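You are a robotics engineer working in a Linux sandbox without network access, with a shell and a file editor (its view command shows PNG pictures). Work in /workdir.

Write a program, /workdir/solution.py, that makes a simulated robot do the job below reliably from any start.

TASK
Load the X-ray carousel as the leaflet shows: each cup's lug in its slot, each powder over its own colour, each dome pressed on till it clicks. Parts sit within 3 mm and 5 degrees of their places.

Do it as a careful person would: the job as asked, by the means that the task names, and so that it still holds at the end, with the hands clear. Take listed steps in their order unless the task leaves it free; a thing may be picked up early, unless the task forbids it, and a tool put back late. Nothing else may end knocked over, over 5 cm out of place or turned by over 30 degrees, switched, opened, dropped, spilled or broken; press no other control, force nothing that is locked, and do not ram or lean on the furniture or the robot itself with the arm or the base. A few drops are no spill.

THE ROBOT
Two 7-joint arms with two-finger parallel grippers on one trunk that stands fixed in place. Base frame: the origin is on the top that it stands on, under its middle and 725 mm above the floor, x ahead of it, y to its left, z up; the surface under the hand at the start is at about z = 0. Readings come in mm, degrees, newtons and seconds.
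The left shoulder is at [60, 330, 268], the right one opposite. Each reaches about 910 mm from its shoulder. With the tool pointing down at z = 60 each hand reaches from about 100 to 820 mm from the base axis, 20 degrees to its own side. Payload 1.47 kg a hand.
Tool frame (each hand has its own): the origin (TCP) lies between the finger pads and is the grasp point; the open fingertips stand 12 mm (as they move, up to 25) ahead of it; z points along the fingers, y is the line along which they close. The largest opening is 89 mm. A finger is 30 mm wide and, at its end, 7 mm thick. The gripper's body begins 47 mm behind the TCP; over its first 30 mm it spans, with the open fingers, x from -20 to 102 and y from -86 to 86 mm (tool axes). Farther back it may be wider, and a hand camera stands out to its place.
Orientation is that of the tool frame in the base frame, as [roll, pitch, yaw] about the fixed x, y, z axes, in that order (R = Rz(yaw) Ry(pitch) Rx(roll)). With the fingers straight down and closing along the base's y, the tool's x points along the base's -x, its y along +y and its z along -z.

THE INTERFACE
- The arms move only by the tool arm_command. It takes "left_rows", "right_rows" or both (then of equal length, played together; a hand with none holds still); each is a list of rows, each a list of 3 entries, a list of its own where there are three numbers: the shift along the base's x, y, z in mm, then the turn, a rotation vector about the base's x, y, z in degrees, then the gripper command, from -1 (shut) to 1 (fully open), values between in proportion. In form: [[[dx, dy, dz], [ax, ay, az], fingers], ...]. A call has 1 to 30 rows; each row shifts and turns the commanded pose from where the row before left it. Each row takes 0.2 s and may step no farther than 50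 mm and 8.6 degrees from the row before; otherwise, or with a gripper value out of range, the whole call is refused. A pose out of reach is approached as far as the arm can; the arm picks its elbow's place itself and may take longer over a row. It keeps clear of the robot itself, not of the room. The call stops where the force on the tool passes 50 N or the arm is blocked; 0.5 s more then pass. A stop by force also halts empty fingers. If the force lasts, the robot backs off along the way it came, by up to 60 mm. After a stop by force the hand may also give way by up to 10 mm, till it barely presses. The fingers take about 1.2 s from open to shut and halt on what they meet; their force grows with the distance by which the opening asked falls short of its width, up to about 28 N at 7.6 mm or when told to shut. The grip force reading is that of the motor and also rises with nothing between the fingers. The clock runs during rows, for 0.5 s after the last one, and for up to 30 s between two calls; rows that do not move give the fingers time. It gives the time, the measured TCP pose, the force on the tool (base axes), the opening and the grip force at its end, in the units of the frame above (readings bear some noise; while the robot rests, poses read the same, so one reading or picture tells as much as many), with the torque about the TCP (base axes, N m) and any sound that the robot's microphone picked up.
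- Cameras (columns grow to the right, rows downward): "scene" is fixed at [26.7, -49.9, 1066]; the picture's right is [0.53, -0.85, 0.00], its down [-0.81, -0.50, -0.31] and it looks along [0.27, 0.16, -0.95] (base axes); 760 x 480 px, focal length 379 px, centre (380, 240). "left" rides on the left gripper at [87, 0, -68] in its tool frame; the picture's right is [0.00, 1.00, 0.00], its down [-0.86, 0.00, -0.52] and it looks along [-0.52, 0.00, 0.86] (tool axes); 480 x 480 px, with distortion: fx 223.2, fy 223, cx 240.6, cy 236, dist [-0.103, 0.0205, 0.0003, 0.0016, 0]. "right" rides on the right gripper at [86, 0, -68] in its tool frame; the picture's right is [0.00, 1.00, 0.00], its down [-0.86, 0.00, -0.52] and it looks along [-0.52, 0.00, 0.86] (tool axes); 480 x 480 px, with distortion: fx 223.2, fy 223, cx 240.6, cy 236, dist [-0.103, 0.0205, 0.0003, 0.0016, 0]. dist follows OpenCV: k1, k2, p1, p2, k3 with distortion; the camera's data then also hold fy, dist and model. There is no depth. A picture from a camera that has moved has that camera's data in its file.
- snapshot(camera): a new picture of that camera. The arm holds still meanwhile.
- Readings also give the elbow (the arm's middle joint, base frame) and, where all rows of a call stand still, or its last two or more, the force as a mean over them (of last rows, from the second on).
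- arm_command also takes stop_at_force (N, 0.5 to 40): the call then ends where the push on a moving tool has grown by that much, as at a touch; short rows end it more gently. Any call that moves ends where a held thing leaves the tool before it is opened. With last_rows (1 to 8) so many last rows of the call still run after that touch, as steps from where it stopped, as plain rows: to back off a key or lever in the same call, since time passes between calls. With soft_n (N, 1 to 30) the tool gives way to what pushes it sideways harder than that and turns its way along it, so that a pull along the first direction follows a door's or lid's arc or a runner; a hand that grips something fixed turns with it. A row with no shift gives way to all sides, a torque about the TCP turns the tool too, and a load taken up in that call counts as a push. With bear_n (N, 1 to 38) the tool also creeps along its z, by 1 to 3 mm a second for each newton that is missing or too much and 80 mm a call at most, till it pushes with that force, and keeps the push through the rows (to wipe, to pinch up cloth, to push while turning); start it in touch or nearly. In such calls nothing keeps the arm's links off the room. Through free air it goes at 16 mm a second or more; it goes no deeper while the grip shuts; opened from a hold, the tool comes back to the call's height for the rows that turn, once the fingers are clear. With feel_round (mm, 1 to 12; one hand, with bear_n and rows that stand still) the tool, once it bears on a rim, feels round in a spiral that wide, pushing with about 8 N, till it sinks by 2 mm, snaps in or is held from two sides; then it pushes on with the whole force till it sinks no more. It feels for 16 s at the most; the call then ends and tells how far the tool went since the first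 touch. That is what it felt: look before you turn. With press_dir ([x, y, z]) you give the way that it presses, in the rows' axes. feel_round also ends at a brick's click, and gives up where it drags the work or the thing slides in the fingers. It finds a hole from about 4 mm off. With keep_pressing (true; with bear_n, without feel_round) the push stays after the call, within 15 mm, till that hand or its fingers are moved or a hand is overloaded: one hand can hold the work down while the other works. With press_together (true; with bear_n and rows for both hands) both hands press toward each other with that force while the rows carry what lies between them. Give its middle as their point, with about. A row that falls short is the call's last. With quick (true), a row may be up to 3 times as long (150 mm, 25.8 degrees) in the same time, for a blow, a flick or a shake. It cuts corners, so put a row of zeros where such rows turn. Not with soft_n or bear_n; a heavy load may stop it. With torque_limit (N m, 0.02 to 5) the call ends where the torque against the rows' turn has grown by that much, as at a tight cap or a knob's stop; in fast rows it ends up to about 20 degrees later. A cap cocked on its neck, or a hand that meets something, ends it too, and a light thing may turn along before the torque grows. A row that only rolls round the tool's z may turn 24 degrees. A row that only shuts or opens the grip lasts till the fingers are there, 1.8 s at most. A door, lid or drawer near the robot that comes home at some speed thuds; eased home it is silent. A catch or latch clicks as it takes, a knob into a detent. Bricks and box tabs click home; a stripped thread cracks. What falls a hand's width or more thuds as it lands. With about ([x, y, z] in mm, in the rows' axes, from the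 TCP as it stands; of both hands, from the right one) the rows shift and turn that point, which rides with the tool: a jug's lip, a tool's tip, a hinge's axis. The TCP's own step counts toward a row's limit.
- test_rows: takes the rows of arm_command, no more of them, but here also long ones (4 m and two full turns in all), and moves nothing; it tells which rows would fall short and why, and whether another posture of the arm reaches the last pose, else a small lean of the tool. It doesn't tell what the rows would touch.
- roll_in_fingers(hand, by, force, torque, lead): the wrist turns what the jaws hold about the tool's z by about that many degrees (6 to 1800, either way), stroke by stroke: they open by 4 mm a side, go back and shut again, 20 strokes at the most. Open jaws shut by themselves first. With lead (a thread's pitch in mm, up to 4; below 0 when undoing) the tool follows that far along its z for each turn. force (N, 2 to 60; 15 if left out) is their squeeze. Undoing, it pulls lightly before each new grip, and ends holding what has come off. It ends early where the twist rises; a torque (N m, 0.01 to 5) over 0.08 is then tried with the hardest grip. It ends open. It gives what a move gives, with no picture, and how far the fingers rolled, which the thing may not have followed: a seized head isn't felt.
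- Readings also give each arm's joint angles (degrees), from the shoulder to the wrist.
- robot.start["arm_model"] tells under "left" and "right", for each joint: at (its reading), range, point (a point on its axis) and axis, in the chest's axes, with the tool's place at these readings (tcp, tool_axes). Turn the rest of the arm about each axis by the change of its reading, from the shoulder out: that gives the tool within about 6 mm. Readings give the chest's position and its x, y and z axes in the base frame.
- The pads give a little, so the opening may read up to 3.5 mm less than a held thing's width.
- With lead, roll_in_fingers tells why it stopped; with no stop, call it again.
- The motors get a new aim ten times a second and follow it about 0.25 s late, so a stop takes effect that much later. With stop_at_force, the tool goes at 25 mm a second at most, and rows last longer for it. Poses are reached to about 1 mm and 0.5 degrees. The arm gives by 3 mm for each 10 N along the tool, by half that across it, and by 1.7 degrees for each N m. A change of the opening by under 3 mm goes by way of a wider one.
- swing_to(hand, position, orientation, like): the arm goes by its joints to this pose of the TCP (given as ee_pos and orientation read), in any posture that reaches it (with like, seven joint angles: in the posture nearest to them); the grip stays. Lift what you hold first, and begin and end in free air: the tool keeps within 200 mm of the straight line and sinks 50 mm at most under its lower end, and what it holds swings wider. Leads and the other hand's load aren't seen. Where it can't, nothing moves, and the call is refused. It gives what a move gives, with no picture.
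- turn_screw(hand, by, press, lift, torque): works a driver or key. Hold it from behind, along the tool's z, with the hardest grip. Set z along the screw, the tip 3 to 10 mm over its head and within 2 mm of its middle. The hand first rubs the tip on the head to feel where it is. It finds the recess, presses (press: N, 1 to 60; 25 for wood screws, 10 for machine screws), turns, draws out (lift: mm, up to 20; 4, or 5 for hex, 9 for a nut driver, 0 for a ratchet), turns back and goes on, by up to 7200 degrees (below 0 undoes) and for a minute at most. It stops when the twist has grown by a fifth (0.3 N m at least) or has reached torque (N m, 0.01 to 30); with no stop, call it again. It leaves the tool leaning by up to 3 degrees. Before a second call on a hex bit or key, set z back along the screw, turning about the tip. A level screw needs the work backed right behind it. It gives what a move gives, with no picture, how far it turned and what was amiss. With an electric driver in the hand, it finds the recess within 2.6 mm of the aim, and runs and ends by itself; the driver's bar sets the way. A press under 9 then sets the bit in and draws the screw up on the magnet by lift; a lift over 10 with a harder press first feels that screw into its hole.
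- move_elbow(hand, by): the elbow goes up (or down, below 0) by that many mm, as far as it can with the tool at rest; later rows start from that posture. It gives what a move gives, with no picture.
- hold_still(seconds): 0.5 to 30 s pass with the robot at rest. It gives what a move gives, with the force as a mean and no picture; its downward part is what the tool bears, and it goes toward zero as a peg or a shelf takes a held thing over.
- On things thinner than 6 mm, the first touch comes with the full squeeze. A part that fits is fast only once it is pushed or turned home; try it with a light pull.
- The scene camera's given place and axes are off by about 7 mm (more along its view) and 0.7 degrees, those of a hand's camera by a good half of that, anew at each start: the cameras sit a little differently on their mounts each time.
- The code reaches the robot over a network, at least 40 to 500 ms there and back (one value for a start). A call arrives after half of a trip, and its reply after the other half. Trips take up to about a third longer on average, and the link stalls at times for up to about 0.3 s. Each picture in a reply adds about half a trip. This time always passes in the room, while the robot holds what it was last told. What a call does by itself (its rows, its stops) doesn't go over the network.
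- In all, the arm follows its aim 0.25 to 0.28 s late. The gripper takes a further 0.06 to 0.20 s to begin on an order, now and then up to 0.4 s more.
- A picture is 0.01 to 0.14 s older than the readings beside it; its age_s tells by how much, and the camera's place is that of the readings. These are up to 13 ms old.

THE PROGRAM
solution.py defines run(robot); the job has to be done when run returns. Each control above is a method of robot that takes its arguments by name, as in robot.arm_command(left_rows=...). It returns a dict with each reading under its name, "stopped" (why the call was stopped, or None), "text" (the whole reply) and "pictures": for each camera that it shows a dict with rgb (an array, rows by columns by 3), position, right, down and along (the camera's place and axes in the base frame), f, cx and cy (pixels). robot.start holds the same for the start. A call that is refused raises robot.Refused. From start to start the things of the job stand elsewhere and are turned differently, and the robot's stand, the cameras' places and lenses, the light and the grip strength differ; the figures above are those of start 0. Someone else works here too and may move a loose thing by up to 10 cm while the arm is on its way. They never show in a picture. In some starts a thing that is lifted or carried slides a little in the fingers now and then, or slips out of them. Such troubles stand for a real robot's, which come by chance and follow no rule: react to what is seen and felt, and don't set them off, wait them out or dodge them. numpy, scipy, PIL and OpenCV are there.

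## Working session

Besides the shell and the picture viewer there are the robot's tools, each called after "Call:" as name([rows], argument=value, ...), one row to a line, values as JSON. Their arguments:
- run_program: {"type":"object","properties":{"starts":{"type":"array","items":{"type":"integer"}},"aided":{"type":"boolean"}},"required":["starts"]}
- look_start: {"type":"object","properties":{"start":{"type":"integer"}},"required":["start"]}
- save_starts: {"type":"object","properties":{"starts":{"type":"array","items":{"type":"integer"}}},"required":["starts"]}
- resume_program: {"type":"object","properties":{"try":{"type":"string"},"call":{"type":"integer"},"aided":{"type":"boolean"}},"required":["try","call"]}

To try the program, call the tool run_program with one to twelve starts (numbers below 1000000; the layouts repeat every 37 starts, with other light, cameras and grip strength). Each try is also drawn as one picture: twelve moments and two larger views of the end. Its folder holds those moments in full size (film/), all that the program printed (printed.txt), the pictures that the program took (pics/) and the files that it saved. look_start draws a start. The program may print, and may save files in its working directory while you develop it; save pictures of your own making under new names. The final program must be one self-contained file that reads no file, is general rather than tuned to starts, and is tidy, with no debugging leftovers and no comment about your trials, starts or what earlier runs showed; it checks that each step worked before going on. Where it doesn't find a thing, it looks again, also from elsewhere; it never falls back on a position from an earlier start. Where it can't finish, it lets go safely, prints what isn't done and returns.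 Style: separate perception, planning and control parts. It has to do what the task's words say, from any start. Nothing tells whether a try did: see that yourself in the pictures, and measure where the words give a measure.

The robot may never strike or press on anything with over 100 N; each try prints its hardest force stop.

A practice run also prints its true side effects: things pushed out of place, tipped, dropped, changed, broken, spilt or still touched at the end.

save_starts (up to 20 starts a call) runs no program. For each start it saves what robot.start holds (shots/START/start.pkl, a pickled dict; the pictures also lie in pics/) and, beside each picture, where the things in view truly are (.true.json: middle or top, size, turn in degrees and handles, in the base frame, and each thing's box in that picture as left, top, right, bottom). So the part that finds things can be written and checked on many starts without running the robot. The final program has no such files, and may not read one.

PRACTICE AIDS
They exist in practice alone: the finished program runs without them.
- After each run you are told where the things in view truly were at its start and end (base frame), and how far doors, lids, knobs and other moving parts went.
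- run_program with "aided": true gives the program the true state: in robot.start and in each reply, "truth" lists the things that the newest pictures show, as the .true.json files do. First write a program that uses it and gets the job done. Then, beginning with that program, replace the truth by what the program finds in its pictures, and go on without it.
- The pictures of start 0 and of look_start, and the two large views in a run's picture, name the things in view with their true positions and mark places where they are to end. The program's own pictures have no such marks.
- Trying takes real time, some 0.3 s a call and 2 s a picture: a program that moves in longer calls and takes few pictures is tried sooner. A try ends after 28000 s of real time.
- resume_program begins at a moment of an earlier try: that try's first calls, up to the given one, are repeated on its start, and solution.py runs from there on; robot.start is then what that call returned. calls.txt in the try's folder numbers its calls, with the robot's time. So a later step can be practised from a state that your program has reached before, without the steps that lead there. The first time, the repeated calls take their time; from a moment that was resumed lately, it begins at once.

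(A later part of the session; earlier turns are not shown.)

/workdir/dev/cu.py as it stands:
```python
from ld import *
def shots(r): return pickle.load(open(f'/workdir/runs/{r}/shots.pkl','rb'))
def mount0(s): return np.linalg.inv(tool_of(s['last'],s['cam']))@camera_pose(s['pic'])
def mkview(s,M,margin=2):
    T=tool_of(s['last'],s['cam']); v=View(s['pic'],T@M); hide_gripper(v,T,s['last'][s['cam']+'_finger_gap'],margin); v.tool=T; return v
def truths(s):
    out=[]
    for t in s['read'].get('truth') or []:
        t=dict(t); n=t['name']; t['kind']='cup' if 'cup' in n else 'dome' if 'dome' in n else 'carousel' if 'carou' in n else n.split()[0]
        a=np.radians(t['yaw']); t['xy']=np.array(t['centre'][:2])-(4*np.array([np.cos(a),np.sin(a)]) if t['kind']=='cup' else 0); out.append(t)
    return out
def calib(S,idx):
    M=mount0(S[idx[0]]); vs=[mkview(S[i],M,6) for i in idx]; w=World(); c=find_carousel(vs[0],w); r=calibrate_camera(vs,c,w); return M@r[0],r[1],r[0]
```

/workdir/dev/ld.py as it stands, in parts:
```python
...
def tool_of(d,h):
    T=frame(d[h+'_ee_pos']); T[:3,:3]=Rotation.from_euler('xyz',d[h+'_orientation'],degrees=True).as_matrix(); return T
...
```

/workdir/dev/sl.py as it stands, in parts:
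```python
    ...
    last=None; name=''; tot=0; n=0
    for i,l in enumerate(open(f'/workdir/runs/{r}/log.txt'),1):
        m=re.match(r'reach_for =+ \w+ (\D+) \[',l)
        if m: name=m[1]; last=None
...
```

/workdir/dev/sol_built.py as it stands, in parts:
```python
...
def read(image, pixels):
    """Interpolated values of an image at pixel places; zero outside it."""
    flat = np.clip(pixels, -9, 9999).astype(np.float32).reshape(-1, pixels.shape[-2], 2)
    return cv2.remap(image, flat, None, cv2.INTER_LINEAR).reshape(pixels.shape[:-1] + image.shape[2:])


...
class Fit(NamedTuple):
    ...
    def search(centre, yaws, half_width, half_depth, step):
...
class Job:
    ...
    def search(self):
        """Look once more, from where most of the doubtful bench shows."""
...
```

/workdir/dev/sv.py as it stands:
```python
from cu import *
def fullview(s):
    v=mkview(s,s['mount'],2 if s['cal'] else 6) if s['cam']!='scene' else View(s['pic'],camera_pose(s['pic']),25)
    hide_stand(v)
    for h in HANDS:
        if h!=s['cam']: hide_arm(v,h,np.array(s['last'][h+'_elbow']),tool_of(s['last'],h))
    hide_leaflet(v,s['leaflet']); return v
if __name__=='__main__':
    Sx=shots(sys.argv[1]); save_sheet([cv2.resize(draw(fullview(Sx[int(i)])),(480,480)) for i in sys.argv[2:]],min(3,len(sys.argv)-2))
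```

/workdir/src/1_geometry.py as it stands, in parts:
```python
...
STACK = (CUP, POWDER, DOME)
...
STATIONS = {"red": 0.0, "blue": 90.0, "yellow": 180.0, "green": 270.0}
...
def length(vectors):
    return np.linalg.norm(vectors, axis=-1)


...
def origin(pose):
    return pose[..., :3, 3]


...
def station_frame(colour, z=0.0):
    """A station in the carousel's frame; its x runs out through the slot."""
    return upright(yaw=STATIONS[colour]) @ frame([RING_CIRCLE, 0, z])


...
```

Call:
run_program(starts=[3,13,33,15,21,7], aided=true)

```text
start 3: the program ran to its end; ended at 1009 s after 573 calls; force stops 0; side effects: none; picture: runs/014_start3/film.png
truly, at the start (base frame, mm): sample carousel middle [269.0, -117.0, 19.0], turned -91.0 degrees; sample cup middle [124.0, 19.0, 11.0], turned -93.0 degrees; blue powder sample middle [388.0, -346.0, 7.0], turned 64.0 degrees; sample cup middle [94.0, 111.0, 11.0], turned 107.0 degrees; red powder sample middle [118.0, -400.0, 7.0], turned -21.0 degrees; sample cup middle [225.0, 61.0, 11.0], turned 118.0 degrees; green powder sample middle [299.0, -401.0, 7.0], turned 122.0 degrees; sample cup middle [375.0, 176.0, 11.0], turned 37.0 degrees; yellow powder sample middle [268.0, -546.0, 7.0], turned 17.0 degrees; sample dome middle [455.0, 346.0, 12.0], turned 107.0 degrees; sample dome middle [353.0, 322.0, 12.0], turned 170.0 degrees; sample dome middle [187.0, -293.0, 12.0], turned -101.0 degrees; sample dome middle [467.0, -183.0, 12.0], turned 180.0 degrees; leaflet middle [628.0, -31.0, 133.0], turned -87.0 degrees; box of nitrile gloves middle [700.0, 380.0, 33.0], turned -86.0 degrees
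truly, at the end (base frame, mm): sample carousel middle [260.0, -119.0, 19.0], turned -98.0 degrees; sample cup middle [294.0, -165.0, 23.0], turned -53.0 degrees; blue powder sample middle [303.0, -87.0, 36.0], turned 71.0 degrees; sample cup middle [227.0, -74.0, 23.0], turned 126.0 degrees; red powder sample middle [118.0, -400.0, 7.0], turned -21.0 degrees; sample cup middle [215.0, -153.0, 23.0], turned -143.0 degrees; green powder sample middle [218.0, -151.0, 36.0], turned 138.0 degrees; sample cup middle [306.0, -85.0, 23.0], turned 37.0 degrees; yellow powder sample middle [229.0, -77.0, 36.0], turned 33.0 degrees; sample dome middle [455.0, 346.0, 12.0], turned 107.0 degrees; sample dome middle [353.0, 322.0, 12.0], turned 170.0 degrees; sample dome middle [187.0, -293.0, 12.0], turned -101.0 degrees; sample dome middle [467.0, -183.0, 12.0], turned 180.0 degrees
Setback: injected drop.
Setback: injected drop.
Setback: the left hand fell short.
Setback: the cup does not go into its place.
Setback: the left hand fell short.
Setback: a cup is not where it was seen.
Setback: a cup is not where it was seen.
Setback: the right hand has no free way.
Setback: the right hand has no free way.
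Setback: the right hand has no free way.
Setback: the right hand has no free way.
Setback: the right hand has no free way.
Setback: the right hand has no free way.
Setback: the right hand has no free way.
Setback: the right hand has no free way.
Setback: the right hand has no free way.
Setback: the right hand has no free way.
Setback: the right hand has no free way.
Setback: the right hand has no free way.
Setback: the right hand has no free way.
Setback: the right hand has no free way.
Setback: the right hand has no free way.
Setback: the right hand has no free way.
Setback: the right hand has no free way.
Setback: the right hand has no free way.
Setback: the right hand has no free way.
Setback: the right hand has no free way.
Setback: the right hand has no free way.
Stopping: not every powder could be put in its place.
Not done: the powder at red, the dome at red, the dome at blue, the dome at yellow, the dome at green.

start 13: the program ran to its end; ended at 791 s after 452 calls; force stops 0; side effects: none; picture: runs/014_start13/film.png
truly, at the start (base frame, mm): sample carousel middle [234.0, 124.0, 19.0], turned 76.0 degrees; sample cup middle [247.0, 407.0, 11.0], turned -91.0 degrees; blue powder sample middle [318.0, 266.0, 7.0], turned -116.0 degrees; sample cup middle [417.0, 788.0, 11.0], turned 177.0 degrees; red powder sample middle [484.0, 86.0, 7.0], turned 5.0 degrees; sample cup middle [435.0, 650.0, 11.0], turned 91.0 degrees; green powder sample middle [426.0, 104.0, 7.0], turned -102.0 degrees; sample cup middle [352.0, 574.0, 11.0], turned -30.0 degrees; yellow powder sample middle [316.0, -24.0, 7.0], turned 8.0 degrees; sample dome middle [100.0, 559.0, 12.0], turned 92.0 degrees; sample dome middle [330.0, 485.0, 12.0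], turned -93.0 degrees; sample dome middle [149.0, -42.0, 12.0], turned 110.0 degrees; sample dome middle [228.0, -107.0, 12.0], turned 118.0 degrees; leaflet middle [629.0, 319.0, 133.0], turned -86.0 degrees
truly, at the end (base frame, mm): sample carousel middle [234.0, 124.0, 19.0], turned 76.0 degrees; sample cup middle [185.0, 94.0, 23.0], turned -150.0 degrees; blue powder sample middle [189.0, 96.0, 36.0], turned -115.0 degrees; sample cup middle [206.0, 172.0, 23.0], turned 120.0 degrees; red powder sample middle [207.0, 170.0, 36.0], turned 7.0 degrees; sample cup middle [283.0, 152.0, 23.0], turned 31.0 degrees; green powder sample middle [280.0, 151.0, 36.0], turned -102.0 degrees; sample cup middle [264.0, 74.0, 23.0], turned -60.0 degrees; yellow powder sample middle [262.0, 77.0, 36.0], turned -1.0 degrees; sample dome middle [208.0, 169.0, 40.0], turned 72.0 degrees; sample dome middle [280.0, 150.0, 40.0], turned -102.0 degrees; sample dome middle [262.0, 78.0, 40.0], turned 110.0 degrees; sample dome middle [189.0, 96.0, 40.0], turned 177.0 degrees
Setback: injected drop.
Setback: injected drop.
Setback: injected drop.
Setback: injected drop.
Setback: the left hand did not get hold of the yellow powder.
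Setback: injected drop.
Setback: the dome does not go into its place.
The carousel is loaded.

start 33: the program ran to its end; ended at 749 s after 463 calls; force stops 0; side effects: none; picture: runs/014_start33/film.png
truly, at the start (base frame, mm): sample carousel middle [236.0, 125.0, 19.0], turned -96.0 degrees; sample cup middle [386.0, 291.0, 11.0], turned 155.0 degrees; blue powder sample middle [400.0, 201.0, 7.0], turned 120.0 degrees; sample cup middle [429.0, 498.0, 11.0], turned 4.0 degrees; red powder sample middle [383.0, 26.0, 7.0], turned -167.0 degrees; sample cup middle [313.0, 375.0, 11.0], turned -48.0 degrees; green powder sample middle [401.0, 107.0, 7.0], turned 70.0 degrees; sample cup middle [251.0, 550.0, 11.0], turned 82.0 degrees; yellow powder sample middle [242.0, -29.0, 7.0], turned -169.0 degrees; sample dome middle [243.0, 296.0, 12.0], turned -104.0 degrees; sample dome middle [204.0, 449.0, 12.0], turned -60.0 degrees; sample dome middle [414.0, -70.0, 12.0], turned -57.0 degrees; sample dome middle [362.0, -160.0, 12.0], turned -27.0 degrees; leaflet middle [606.0, 94.0, 133.0], turned -86.0 degrees; box of nitrile gloves middle [700.0, 630.0, 33.0], turned -86.0 degrees
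truly, at the end (base frame, mm): sample carousel middle [236.0, 125.0, 19.0], turned -96.0 degrees; sample cup middle [200.0, 169.0, 23.0], turned 129.0 degrees; blue powder sample middle [411.0, 178.0, 7.0], turned 64.0 degrees; sample cup middle [192.0, 90.0, 23.0], turned -140.0 degrees; red powder sample middle [270.0, 84.0, 36.0], turned -164.0 degrees; sample cup middle [272.0, 81.0, 23.0], turned -50.0 degrees; green powder sample middle [195.0, 93.0, 36.0], turned 60.0 degrees; sample cup middle [279.0, 161.0, 23.0], turned 41.0 degrees; yellow powder sample middle [203.0, 166.0, 36.0], turned 161.0 degrees; sample dome middle [243.0, 296.0, 12.0], turned -104.0 degrees; sample dome middle [204.0, 449.0, 12.0], turned -60.0 degrees; sample dome middle [414.0, -70.0, 12.0], turned -57.0 degrees; sample dome middle [362.0, -160.0, 12.0], turned -27.0 degrees
Setback: injected drop.
Setback: a cup is not where it was seen.
Setback: injected drop.
Setback: stopped in row 5 (left hand): the held thing left the tool.
Setback: what the left hand holds does not look like a cup.
Setback: injected drop.
Setback: injected drop.
Setback: injected drop.
Setback: injected drop.
Stopping: not every powder could be put in its place.
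Not done: the dome at red, the powder at blue, the dome at blue, the dome at yellow, the dome at green.

start 15: the program ran to its end; ended at 2129 s after 1321 calls; force stops 0; side effects: none; picture: runs/014_start15/film.png
truly, at the start (base frame, mm): sample carousel middle [315.0, 200.0, 19.0], turned -90.0 degrees; sample cup middle [443.0, 564.0, 11.0], turned 107.0 degrees; blue powder sample middle [443.0, 375.0, 7.0], turned -16.0 degrees; sample cup middle [298.0, 370.0, 11.0], turned 88.0 degrees; red powder sample middle [367.0, 37.0, 7.0], turned -38.0 degrees; sample cup middle [453.0, 220.0, 11.0], turned 5.0 degrees; green powder sample middle [355.0, -56.0, 7.0], turned -151.0 degrees; sample cup middle [412.0, 449.0, 11.0], turned -102.0 degrees; yellow powder sample middle [91.0, -150.0, 7.0], turned 32.0 degrees; sample dome middle [170.0, 475.0, 12.0], turned -37.0 degrees; sample dome middle [316.0, 572.0, 12.0], turned 10.0 degrees; sample dome middle [186.0, 3.0, 12.0], turned -127.0 degrees; sample dome middle [251.0, -100.0, 12.0], turned -35.0 degrees; leaflet middle [627.0, 188.0, 133.0], turned -101.0 degrees; box of nitrile gloves middle [700.0, 680.0, 33.0], turned -86.0 degrees
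truly, at the end (base frame, mm): sample carousel middle [315.0, 200.0, 19.0], turned -90.0 degrees; sample cup middle [355.0, 241.0, 23.0], turned 46.0 degrees; blue powder sample middle [353.0, 238.0, 36.0], turned -13.0 degrees; sample cup middle [275.0, 241.0, 23.0], turned 134.0 degrees; red powder sample middle [353.0, 162.0, 36.0], turned -43.0 degrees; sample cup middle [355.0, 160.0, 23.0], turned -44.0 degrees; green powder sample middle [376.0, 49.0, 24.0], turned -151.0 degrees; sample cup middle [374.0, 47.0, 11.0], turned -135.0 degrees; yellow powder sample middle [278.0, 238.0, 36.0], turned 41.0 degrees; sample dome middle [170.0, 475.0, 12.0], turned -37.0 degrees; sample dome middle [316.0, 572.0, 12.0], turned 10.0 degrees; sample dome middle [376.0, 50.0, 28.0], turned -130.0 degrees; sample dome middle [250.0, 50.0, 12.0], turned 42.0 degrees
Setback: injected drop.
Setback: injected drop.
Setback: injected drop.
Setback: injected drop.
Setback: injected drop.
Setback: injected drop.
Setback: the dome does not go into its place.
Setback: the dome does not go into its place.
Setback: the dome no longer sits well in the fingers.
Setback: the dome does not go into its place.
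Setback: the dome does not go into its place.
Setback: the dome does not go into its place.
Setback: the dome does not go into its place.
Setback: the dome no longer sits well in the fingers.
Setback: the dome does not go into its place.
Setback: the dome does not go into its place.
Setback: the dome no longer sits well in the fingers.
Setback: the dome does not go into its place.
Setback: the dome does not go into its place.
Setback: the dome no longer sits well in the fingers.
Setback: the dome does not go into its place.
Setback: the dome does not go into its place.
Setback: the dome does not go into its place.
Setback: the dome does not go into its place.
Setback: the dome does not go into its place.
Setback: the dome does not go into its place.
Setback: the dome does not go into its place.
Setback: the dome does not go into its place.
Stopping: not every dome could be put in its place.
Not done: the dome at red, the dome at blue, the dome at yellow, the dome at green.

start 21: the program ran to its end; ended at 438 s after 315 calls; force stops 0; side effects: none; picture: runs/014_start21/film.png
truly, at the start (base frame, mm): sample carousel middle [226.0, 35.0, 19.0], turned -89.0 degrees; sample cup middle [179.0, -135.0, 11.0], turned 155.0 degrees; blue powder sample middle [63.0, -99.0, 7.0], turned 179.0 degrees; sample cup middle [357.0, 476.0, 11.0], turned 174.0 degrees; red powder sample middle [374.0, 56.0, 7.0], turned -27.0 degrees; sample cup middle [278.0, 289.0, 11.0], turned -122.0 degrees; green powder sample middle [229.0, -358.0, 7.0], turned 111.0 degrees; sample cup middle [71.0, 142.0, 11.0], turned 179.0 degrees; yellow powder sample middle [280.0, -174.0, 7.0], turned -143.0 degrees; sample dome middle [205.0, 475.0, 12.0],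 turned -46.0 degrees; sample dome middle [258.0, 201.0, 12.0], turned -125.0 degrees; sample dome middle [225.0, -275.0, 12.0], turned 178.0 degrees; sample dome middle [301.0, -303.0, 12.0], turned 19.0 degrees; leaflet middle [528.0, 39.0, 133.0], turned -84.0 degrees; box of nitrile gloves middle [600.0, 480.0, 33.0], turned -86.0 degrees
truly, at the end (base frame, mm): sample carousel middle [226.0, 36.0, 19.0], turned -89.0 degrees; sample cup middle [179.0, -135.0, 11.0], turned 155.0 degrees; blue powder sample middle [63.0, -99.0, 7.0], turned 179.0 degrees; sample cup middle [266.0, 77.0, 23.0], turned 47.0 degrees; red powder sample middle [374.0, 56.0, 7.0], turned -27.0 degrees; sample cup middle [187.0, -4.0, 23.0], turned -133.0 degrees; green powder sample middle [229.0, -358.0, 7.0], turned 111.0 degrees; sample cup middle [185.0, 76.0, 23.0], turned 138.0 degrees; yellow powder sample middle [280.0, -174.0, 7.0], turned -143.0 degrees; sample dome middle [205.0, 475.0, 12.0], turned -46.0 degrees; sample dome middle [258.0, 201.0, 12.0], turned -125.0 degrees; sample dome middle [225.0, -275.0, 12.0], turned 178.0 degrees; sample dome middle [301.0, -303.0, 12.0], turned 19.0 degrees; box of nitrile gloves middle [600.0, 480.0, 33.0], turned -86.0 degrees
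Setback: stopped in row 6 (left hand): the force on the tool changed by as much as was asked.
Setback: a cup is not where it was seen.
Setback: a cup is not where it was seen.
Setback: a cup is not where it was seen.
Setback: row 1 steps farther than a row can; nothing moved.
Setback: a cup is not where it was seen.
Setback: a cup is not where it was seen.
Setback: a cup is not where it was seen.
Setback: a cup is not where it was seen.
Setback: a cup is not where it was seen.
Setback: a cup is not where it was seen.
Setback: a cup is not where it was seen.
Setback: a cup is not where it was seen.
Setback: a cup is not where it was seen.
Setback: a cup is not where it was seen.
Setback: a cup is not where it was seen.
Setback: a cup is not where it was seen.
Setback: a cup cannot be measured.
Setback: a cup cannot be measured.
Setback: a cup cannot be measured.
Setback: a cup cannot be measured.
Stopping: not every cup could be put in its place.
Not done: the cup at red, the powder at red, the dome at red, the powder at blue, the dome at blue, the powder at yellow, the dome at yellow, the powder at green, the dome at green.

start 7: the program ran to its end; ended at 933 s after 562 calls; force stops 0; side effects: none; picture: runs/014_start7/film.png
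truly, at the start (base frame, mm): sample carousel middle [368.0, -162.0, 19.0], turned -143.0 degrees; sample cup middle [486.0, -306.0, 11.0], turned -135.0 degrees; blue powder sample middle [633.0, -213.0, 7.0], turned 151.0 degrees; sample cup middle [218.0, -250.0, 11.0], turned -14.0 degrees; red powder sample middle [619.0, -395.0, 7.0], turned -79.0 degrees; sample cup middle [251.0, -34.0, 11.0], turned 15.0 degrees; sample cup middle [129.0, -91.0, 11.0], turned 8.0 degrees; yellow powder sample middle [489.0, -572.0, 7.0], turned 127.0 degrees; sample dome middle [37.0, 102.0, 12.0], turned 94.0 degrees; sample dome middle [170.0, -6.0, 12.0], turned 108.0 degrees; sample dome middle [438.0, -385.0, 12.0], turned 84.0 degrees; sample dome middle [676.0, -462.0, 12.0], turned 60.0 degrees; leaflet middle [508.0, 85.0, 133.0], turned -47.0 degrees
truly, at the end (base frame, mm): sample carousel middle [368.0, -162.0, 19.0], turned -143.0 degrees; sample cup middle [313.0, -155.0, 23.0], turned 174.0 degrees; blue powder sample middle [421.0, -171.0, 36.0], turned 153.0 degrees; sample cup middle [360.0, -218.0, 23.0], turned -98.0 degrees; red powder sample middle [361.0, -214.0, 36.0], turned -69.0 degrees; sample cup middle [376.0, -106.0, 23.0], turned 83.0 degrees; green powder sample middle [316.0, -155.0, 36.0], turned -61.0 degrees; sample cup middle [425.0, -171.0, 23.0], turned -7.0 degrees; yellow powder sample middle [376.0, -110.0, 36.0], turned 161.0 degrees; sample dome middle [376.0, -110.0, 40.0], turned 81.0 degrees; sample dome middle [316.0, -155.0, 40.0], turned 111.0 degrees; sample dome middle [360.0, -212.0, 55.0], turned -93.0 degrees; sample dome middle [421.0, -170.0, 40.0], turned 73.0 degrees; box of nitrile gloves middle [297.0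, 410.0, 33.0], turned -41.0 degrees; leaflet middle [508.0, 85.0, 133.0], turned -47.0 degrees
Setback: injected drop.
Setback: injected drop.
Setback: stopped in row 6 (left hand): the held thing left the tool.
Setback: the left hand has no free way.
Setback: row 1 steps farther than a row can; nothing moved.
Setback: injected drop.
Setback: injected drop.
Setback: what the right hand holds does not look like a dome.
Setback: injected drop.
Setback: the right hand fell short.
Setback: injected drop.
Stopping: not every dome could be put in its place.
Not done: the dome at red.
```

```bash
cd /workdir && cat > dev/dr.py <<'E'
from sv import *
import re
for r in sys.argv[1:]:
    Sx=shots(r); L=open(f'/workdir/runs/{r}/log.txt').read().split('\n'); pend=None
    for i,l in enumerate(L,1):
        m=re.match(r'reach_for =+ \w+ (\D+) \[',l)
        if m: name=m[1]
        if l.startswith('INJECT') or ('SETBACK' in l and ('left the tool' in l or 'slipped' in l)): pend=l[-8:]
        m=re.search(r'snap (\d+)',l)
        if m and pend:
            s=Sx[int(m[1])]; C=s['carousel']; T=[t for t in truths(s) if t['kind']==name.split()[0]]
            def seated(t): return any(s['loaded'][k]>[x.name for x in STACK].index(name.split()[-1]) and length(origin(C@station_frame(k))[:2]-t['xy'])<3 for k in STATIONS)
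            T=[t for t in T if not seated(t)]; p=origin(tool_of(s['last'],s['cam']))[:2]
            t=min(T,key=lambda t:length(t['xy']-p)) if T else None
            print(r[4:],i,'snap',m[1],name,pend,t and (f"from tool {length(t['xy']-p):.0f} r {length(t['xy']-origin(C)[:2]):.0f} tilt {t['tilt']} z {t['foot_top_z']}")); pend=None
        if l.startswith('LYING'): print('     ',i,re.sub(' +',' ',re.sub(r'yaw \S+|sample','',l)))
E
cd dev; python3 dr.py 014_start{3,13,33,21,7}; python3 dr.py 014_start15 | head -20
```

```text
start3 31 snap 5 cup INJECT 5 from tool 57 r 108 tilt 0 z [0.0, 22.0]
      41 LYING 3 cup [308.9 -77.1 15.7] tilt 16.6 score 0.13 | TRUE cup err [-18.9 -50.6 15.7] tilt 0
start3 88 snap 15 cup INJECT 1 from tool 1 r 52 tilt 0 z [12.0, 34.0]
      98 LYING 3 cup [305.2 -82.3 11. ] tilt 3.6 score 0.66 | TRUE cup err [-0.9 -1.5 -1. ] tilt 0
      281 LYING 3 cup [ 296.2 -146.2 18. ] tilt 5.1 score 0.14 | TRUE cup err [ -6.6 -59.8 6. ] tilt 0
start13 34 snap 5 cup INJECT 3 from tool 0 r 53 tilt 0 z [12.0, 34.0]
      46 LYING 3 cup [279.4 149.9 11. ] tilt 1.4 score 0.69 | TRUE cup err [-0.2 -0.9 -1. ] tilt 0
start13 113 snap 16 cup INJECT 6 from tool 87 r 117 tilt 0 z [0.0, 22.0]
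start13 159 snap 23 cup INJECT 4 from tool 58 r 95 tilt 28 z [-4.0, 44.0]
      171 LYING 3 cup [236. 213.8 9.1] tilt 26.1 score 0.33 | TRUE cup err [-0.8 -4.5 13.1] tilt 28
start13 233 snap 36 cup INJECT 4 from tool 13 r 43 tilt 14 z [11.0, 47.0]
      244 LYING 3 cup [200.6 97.1 17.5] tilt 5.0 score 0.50 | TRUE cup err [-0.4 0.2 6.5] tilt 14
start13 447 snap 70 dome INJECT 3 from tool 115 r 161 tilt 0 z [0.0, 25.0]
      561 LYING 3 dome [225.8 84.8 46.5] tilt 19.7 score 0.11 | TRUE dome err [-36.2 6.8 18.5] tilt 0
start33 36 snap 5 cup INJECT 2 from tool 1 r 53 tilt 0 z [12.0, 34.0]
      48 LYING 3 cup [276.3 158.8 11. ] tilt 1.0 score 0.70 | TRUE cup err [-0.6 0.3 -1. ] tilt 0
start33 149 snap 22 cup INJECT 5 from tool 77 r 97 tilt 24 z [-4.0, 40.0]
      161 LYING 3 cup [278.3 169.6 33. ] tilt 5.0 score 0.23 | TRUE cup err [ 1.4 11.2 21. ] tilt 0
start33 180 snap 28 cup the tool from tool 3 r 415 tilt 0 z [0.0, 22.0]
start33 276 snap 45 cup INJECT 1 from tool 196 r 168 tilt 0 z [0.0, 22.0]
      286 LYING 3 cup [274.1 81.1 30.1] tilt 15.3 score 0.19 | TRUE cup err [ 4.6 -3. 18.1] tilt 0
start33 339 snap 55 red powder INJECT 6 from tool 91 r 142 tilt 0 z [0.0, 14.0]
      349 LYING 3 red powder [347.4 40.3 11.6] tilt 7.1 score 0.23 | TRUE red powder err [-2.6 -0.7 11.6] tilt 0
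start33 395 snap 65 yellow powder INJECT 1 from tool 1 r 53 tilt 0 z [29.0, 43.0]
      405 LYING 3 yellow powder [203.6 166.4 29. ] tilt 2.2 score 0.76 | TRUE yellow powder err [1.6 0.4 0. ] tilt 0
start33 503 snap 80 blue powder INJECT 4 from tool 136 r 183 tilt 180 z [0.0, 14.0]
      513 LYING 3 blue powder [275.1 112. 32.4] tilt 39.3 score 0.06 | TRUE red powder err [ 5.1 28. 3.4] tilt 0
start21 147 snap 22 cup INJECT 0 from tool 95 r 313 tilt 0 z [0.0, 22.0]
      158 LYING 3 cup [374.3 314.4 23.5] tilt 3.6 score 0.13 | TRUE cup err [-2.4 4.1 23.5] tilt 0
start7 98 snap 13 cup INJECT 6 from tool 78 r 127 tilt 0 z [0.0, 22.0]
start7 144 snap 20 cup INJECT 3 from tool 7 r 53 tilt 0 z [12.0, 34.0]
      154 LYING 3 cup [ 316.9 -154.9 11.5] tilt 1.0 score 0.71 | TRUE cup err [ 0.9 -0.3 -0.5] tilt 0
start7 195 snap 28 cup the tool from tool 2 r 52 tilt 9 z [11.0, 42.0]
      207 LYING 3 cup [ 314. -154.9 14.7] tilt 8.5 score 0.72 | TRUE cup err [-1.9 0.1 3.7] tilt 9
start7 409 snap 60 yellow powder INJECT 6 from tool 148 r 418 tilt 0 z [0.0, 14.0]
start7 465 snap 70 dome INJECT 4 from tool 55 r 103 tilt 19 z [-2.0, 39.0]
start7 517 snap 77 dome INJECT 5 from tool 71 r 125 tilt 180 z [0.0, 25.0]
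start7 580 snap 87 dome INJECT 1 from tool 3 r 52 tilt 0 z [29.0, 54.0]
      590 LYING 3 dome [ 374.8 -110.3 30. ] tilt 3.6 score 0.50 | TRUE dome err [-1.2 0.7 1. ] tilt 0
start7 635 snap 95 dome INJECT 1 from tool 6 r 50 tilt 180 z [43.0, 68.0]
      645 LYING 3 dome [ 316.2 -249.4 7.2] tilt 17.5 score 0.14 | TRUE cup err [-44.3 -35.4 -4.8] tilt 0
start15 33 snap 5 cup INJECT 6 from tool 80 r 132 tilt 0 z [0.0, 22.0]
start15 175 snap 26 blue powder INJECT 0 from tool 5 r 52 tilt 0 z [29.0, 43.0]
      186 LYING 3 blue powder [352.1 235.4 29. ] tilt 4.0 score 0.99 | TRUE blue powder err [ 0.1 -1.6 0. ] tilt 0
start15 265 snap 38 red powder INJECT 0 from tool 2 r 53 tilt 0 z [29.0, 43.0]
      276 LYING 3 red powder [352.4 162.8 29. ] tilt 2.8 score 1.02 | TRUE red powder err [0.4 0.8 0. ] tilt 0
start15 342 snap 49 green powder INJECT 1 from tool 2 r 53 tilt 0 z [29.0, 43.0]
      353 LYING 3 green powder [277.8 162.9 29. ] tilt 2.2 score 0.99 | TRUE green powder err [ 0.8 -0.1 0. ] tilt 0
start15 418 snap 60 yellow powder INJECT 2 from tool 2 r 53 tilt 0 z [29.0, 43.0]
      429 LYING 3 yellow powder [278.1 239.3 29. ] tilt 4.2 score 0.74 | TRUE yellow powder err [0.1 1.3 0. ] tilt 0
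start15 494 snap 71 dome INJECT 0 from tool 1 r 52 tilt 0 z [28.0, 53.0]
      504 LYING 3 dome [277.7 161.7 29.7] tilt 8.9 score 0.40 | TRUE dome err [-0.3 -1.3 1.7] tilt 0
      566 LYING 3 dome [276.4 162.8 29.6] tilt 8.9 score 0.40 | TRUE dome err [-0.6 -0.2 1.6] tilt 0
      647 LYING 3 dome [269.5 157. 32.8] tilt 39.8 score 0.15 | TRUE yellow powder err [ -8.5 -81. 3.8] tilt 0
      753 LYING 3 dome [272.5 159.8 30.1] tilt 35.2 score 0.18 | TRUE yellow powder err [ -5.5 -78.2 1.1] tilt 0
      814 LYING 3 dome [281.6 179.9 31.9] tilt 32.4 score 0.16 | TRUE yellow powder err [ 3.6 -58.1 2.9] tilt 0
      875 LYING 3 dome [272. 159.5 30.9] tilt 37.1 score 0.16 | TRUE yellow powder err [ -6. -78.5 1.9] tilt 0
      935 LYING 3 dome [281.5 180.2 31.5] tilt 32.4 score 0.16 | TRUE yellow powder err [ 3.5 -57.8 2.5] tilt 0
      1032 LYING 3 dome [272.4 159.4 30.6] tilt 36.6 score 0.17 | TRUE yellow powder err [ -5.6 -78.6 1.6] tilt 0
      1094 LYING 3 dome [280.7 180.5 31.4] tilt 30.8 score 0.17 | TRUE yellow powder err [ 2.7 -57.5 2.4] tilt 0
      1193 LYING 3 dome [272. 160.3 30.3] tilt 34.2 score 0.17 | TRUE yellow powder err [ -6. -77.7 1.3] tilt 0
```

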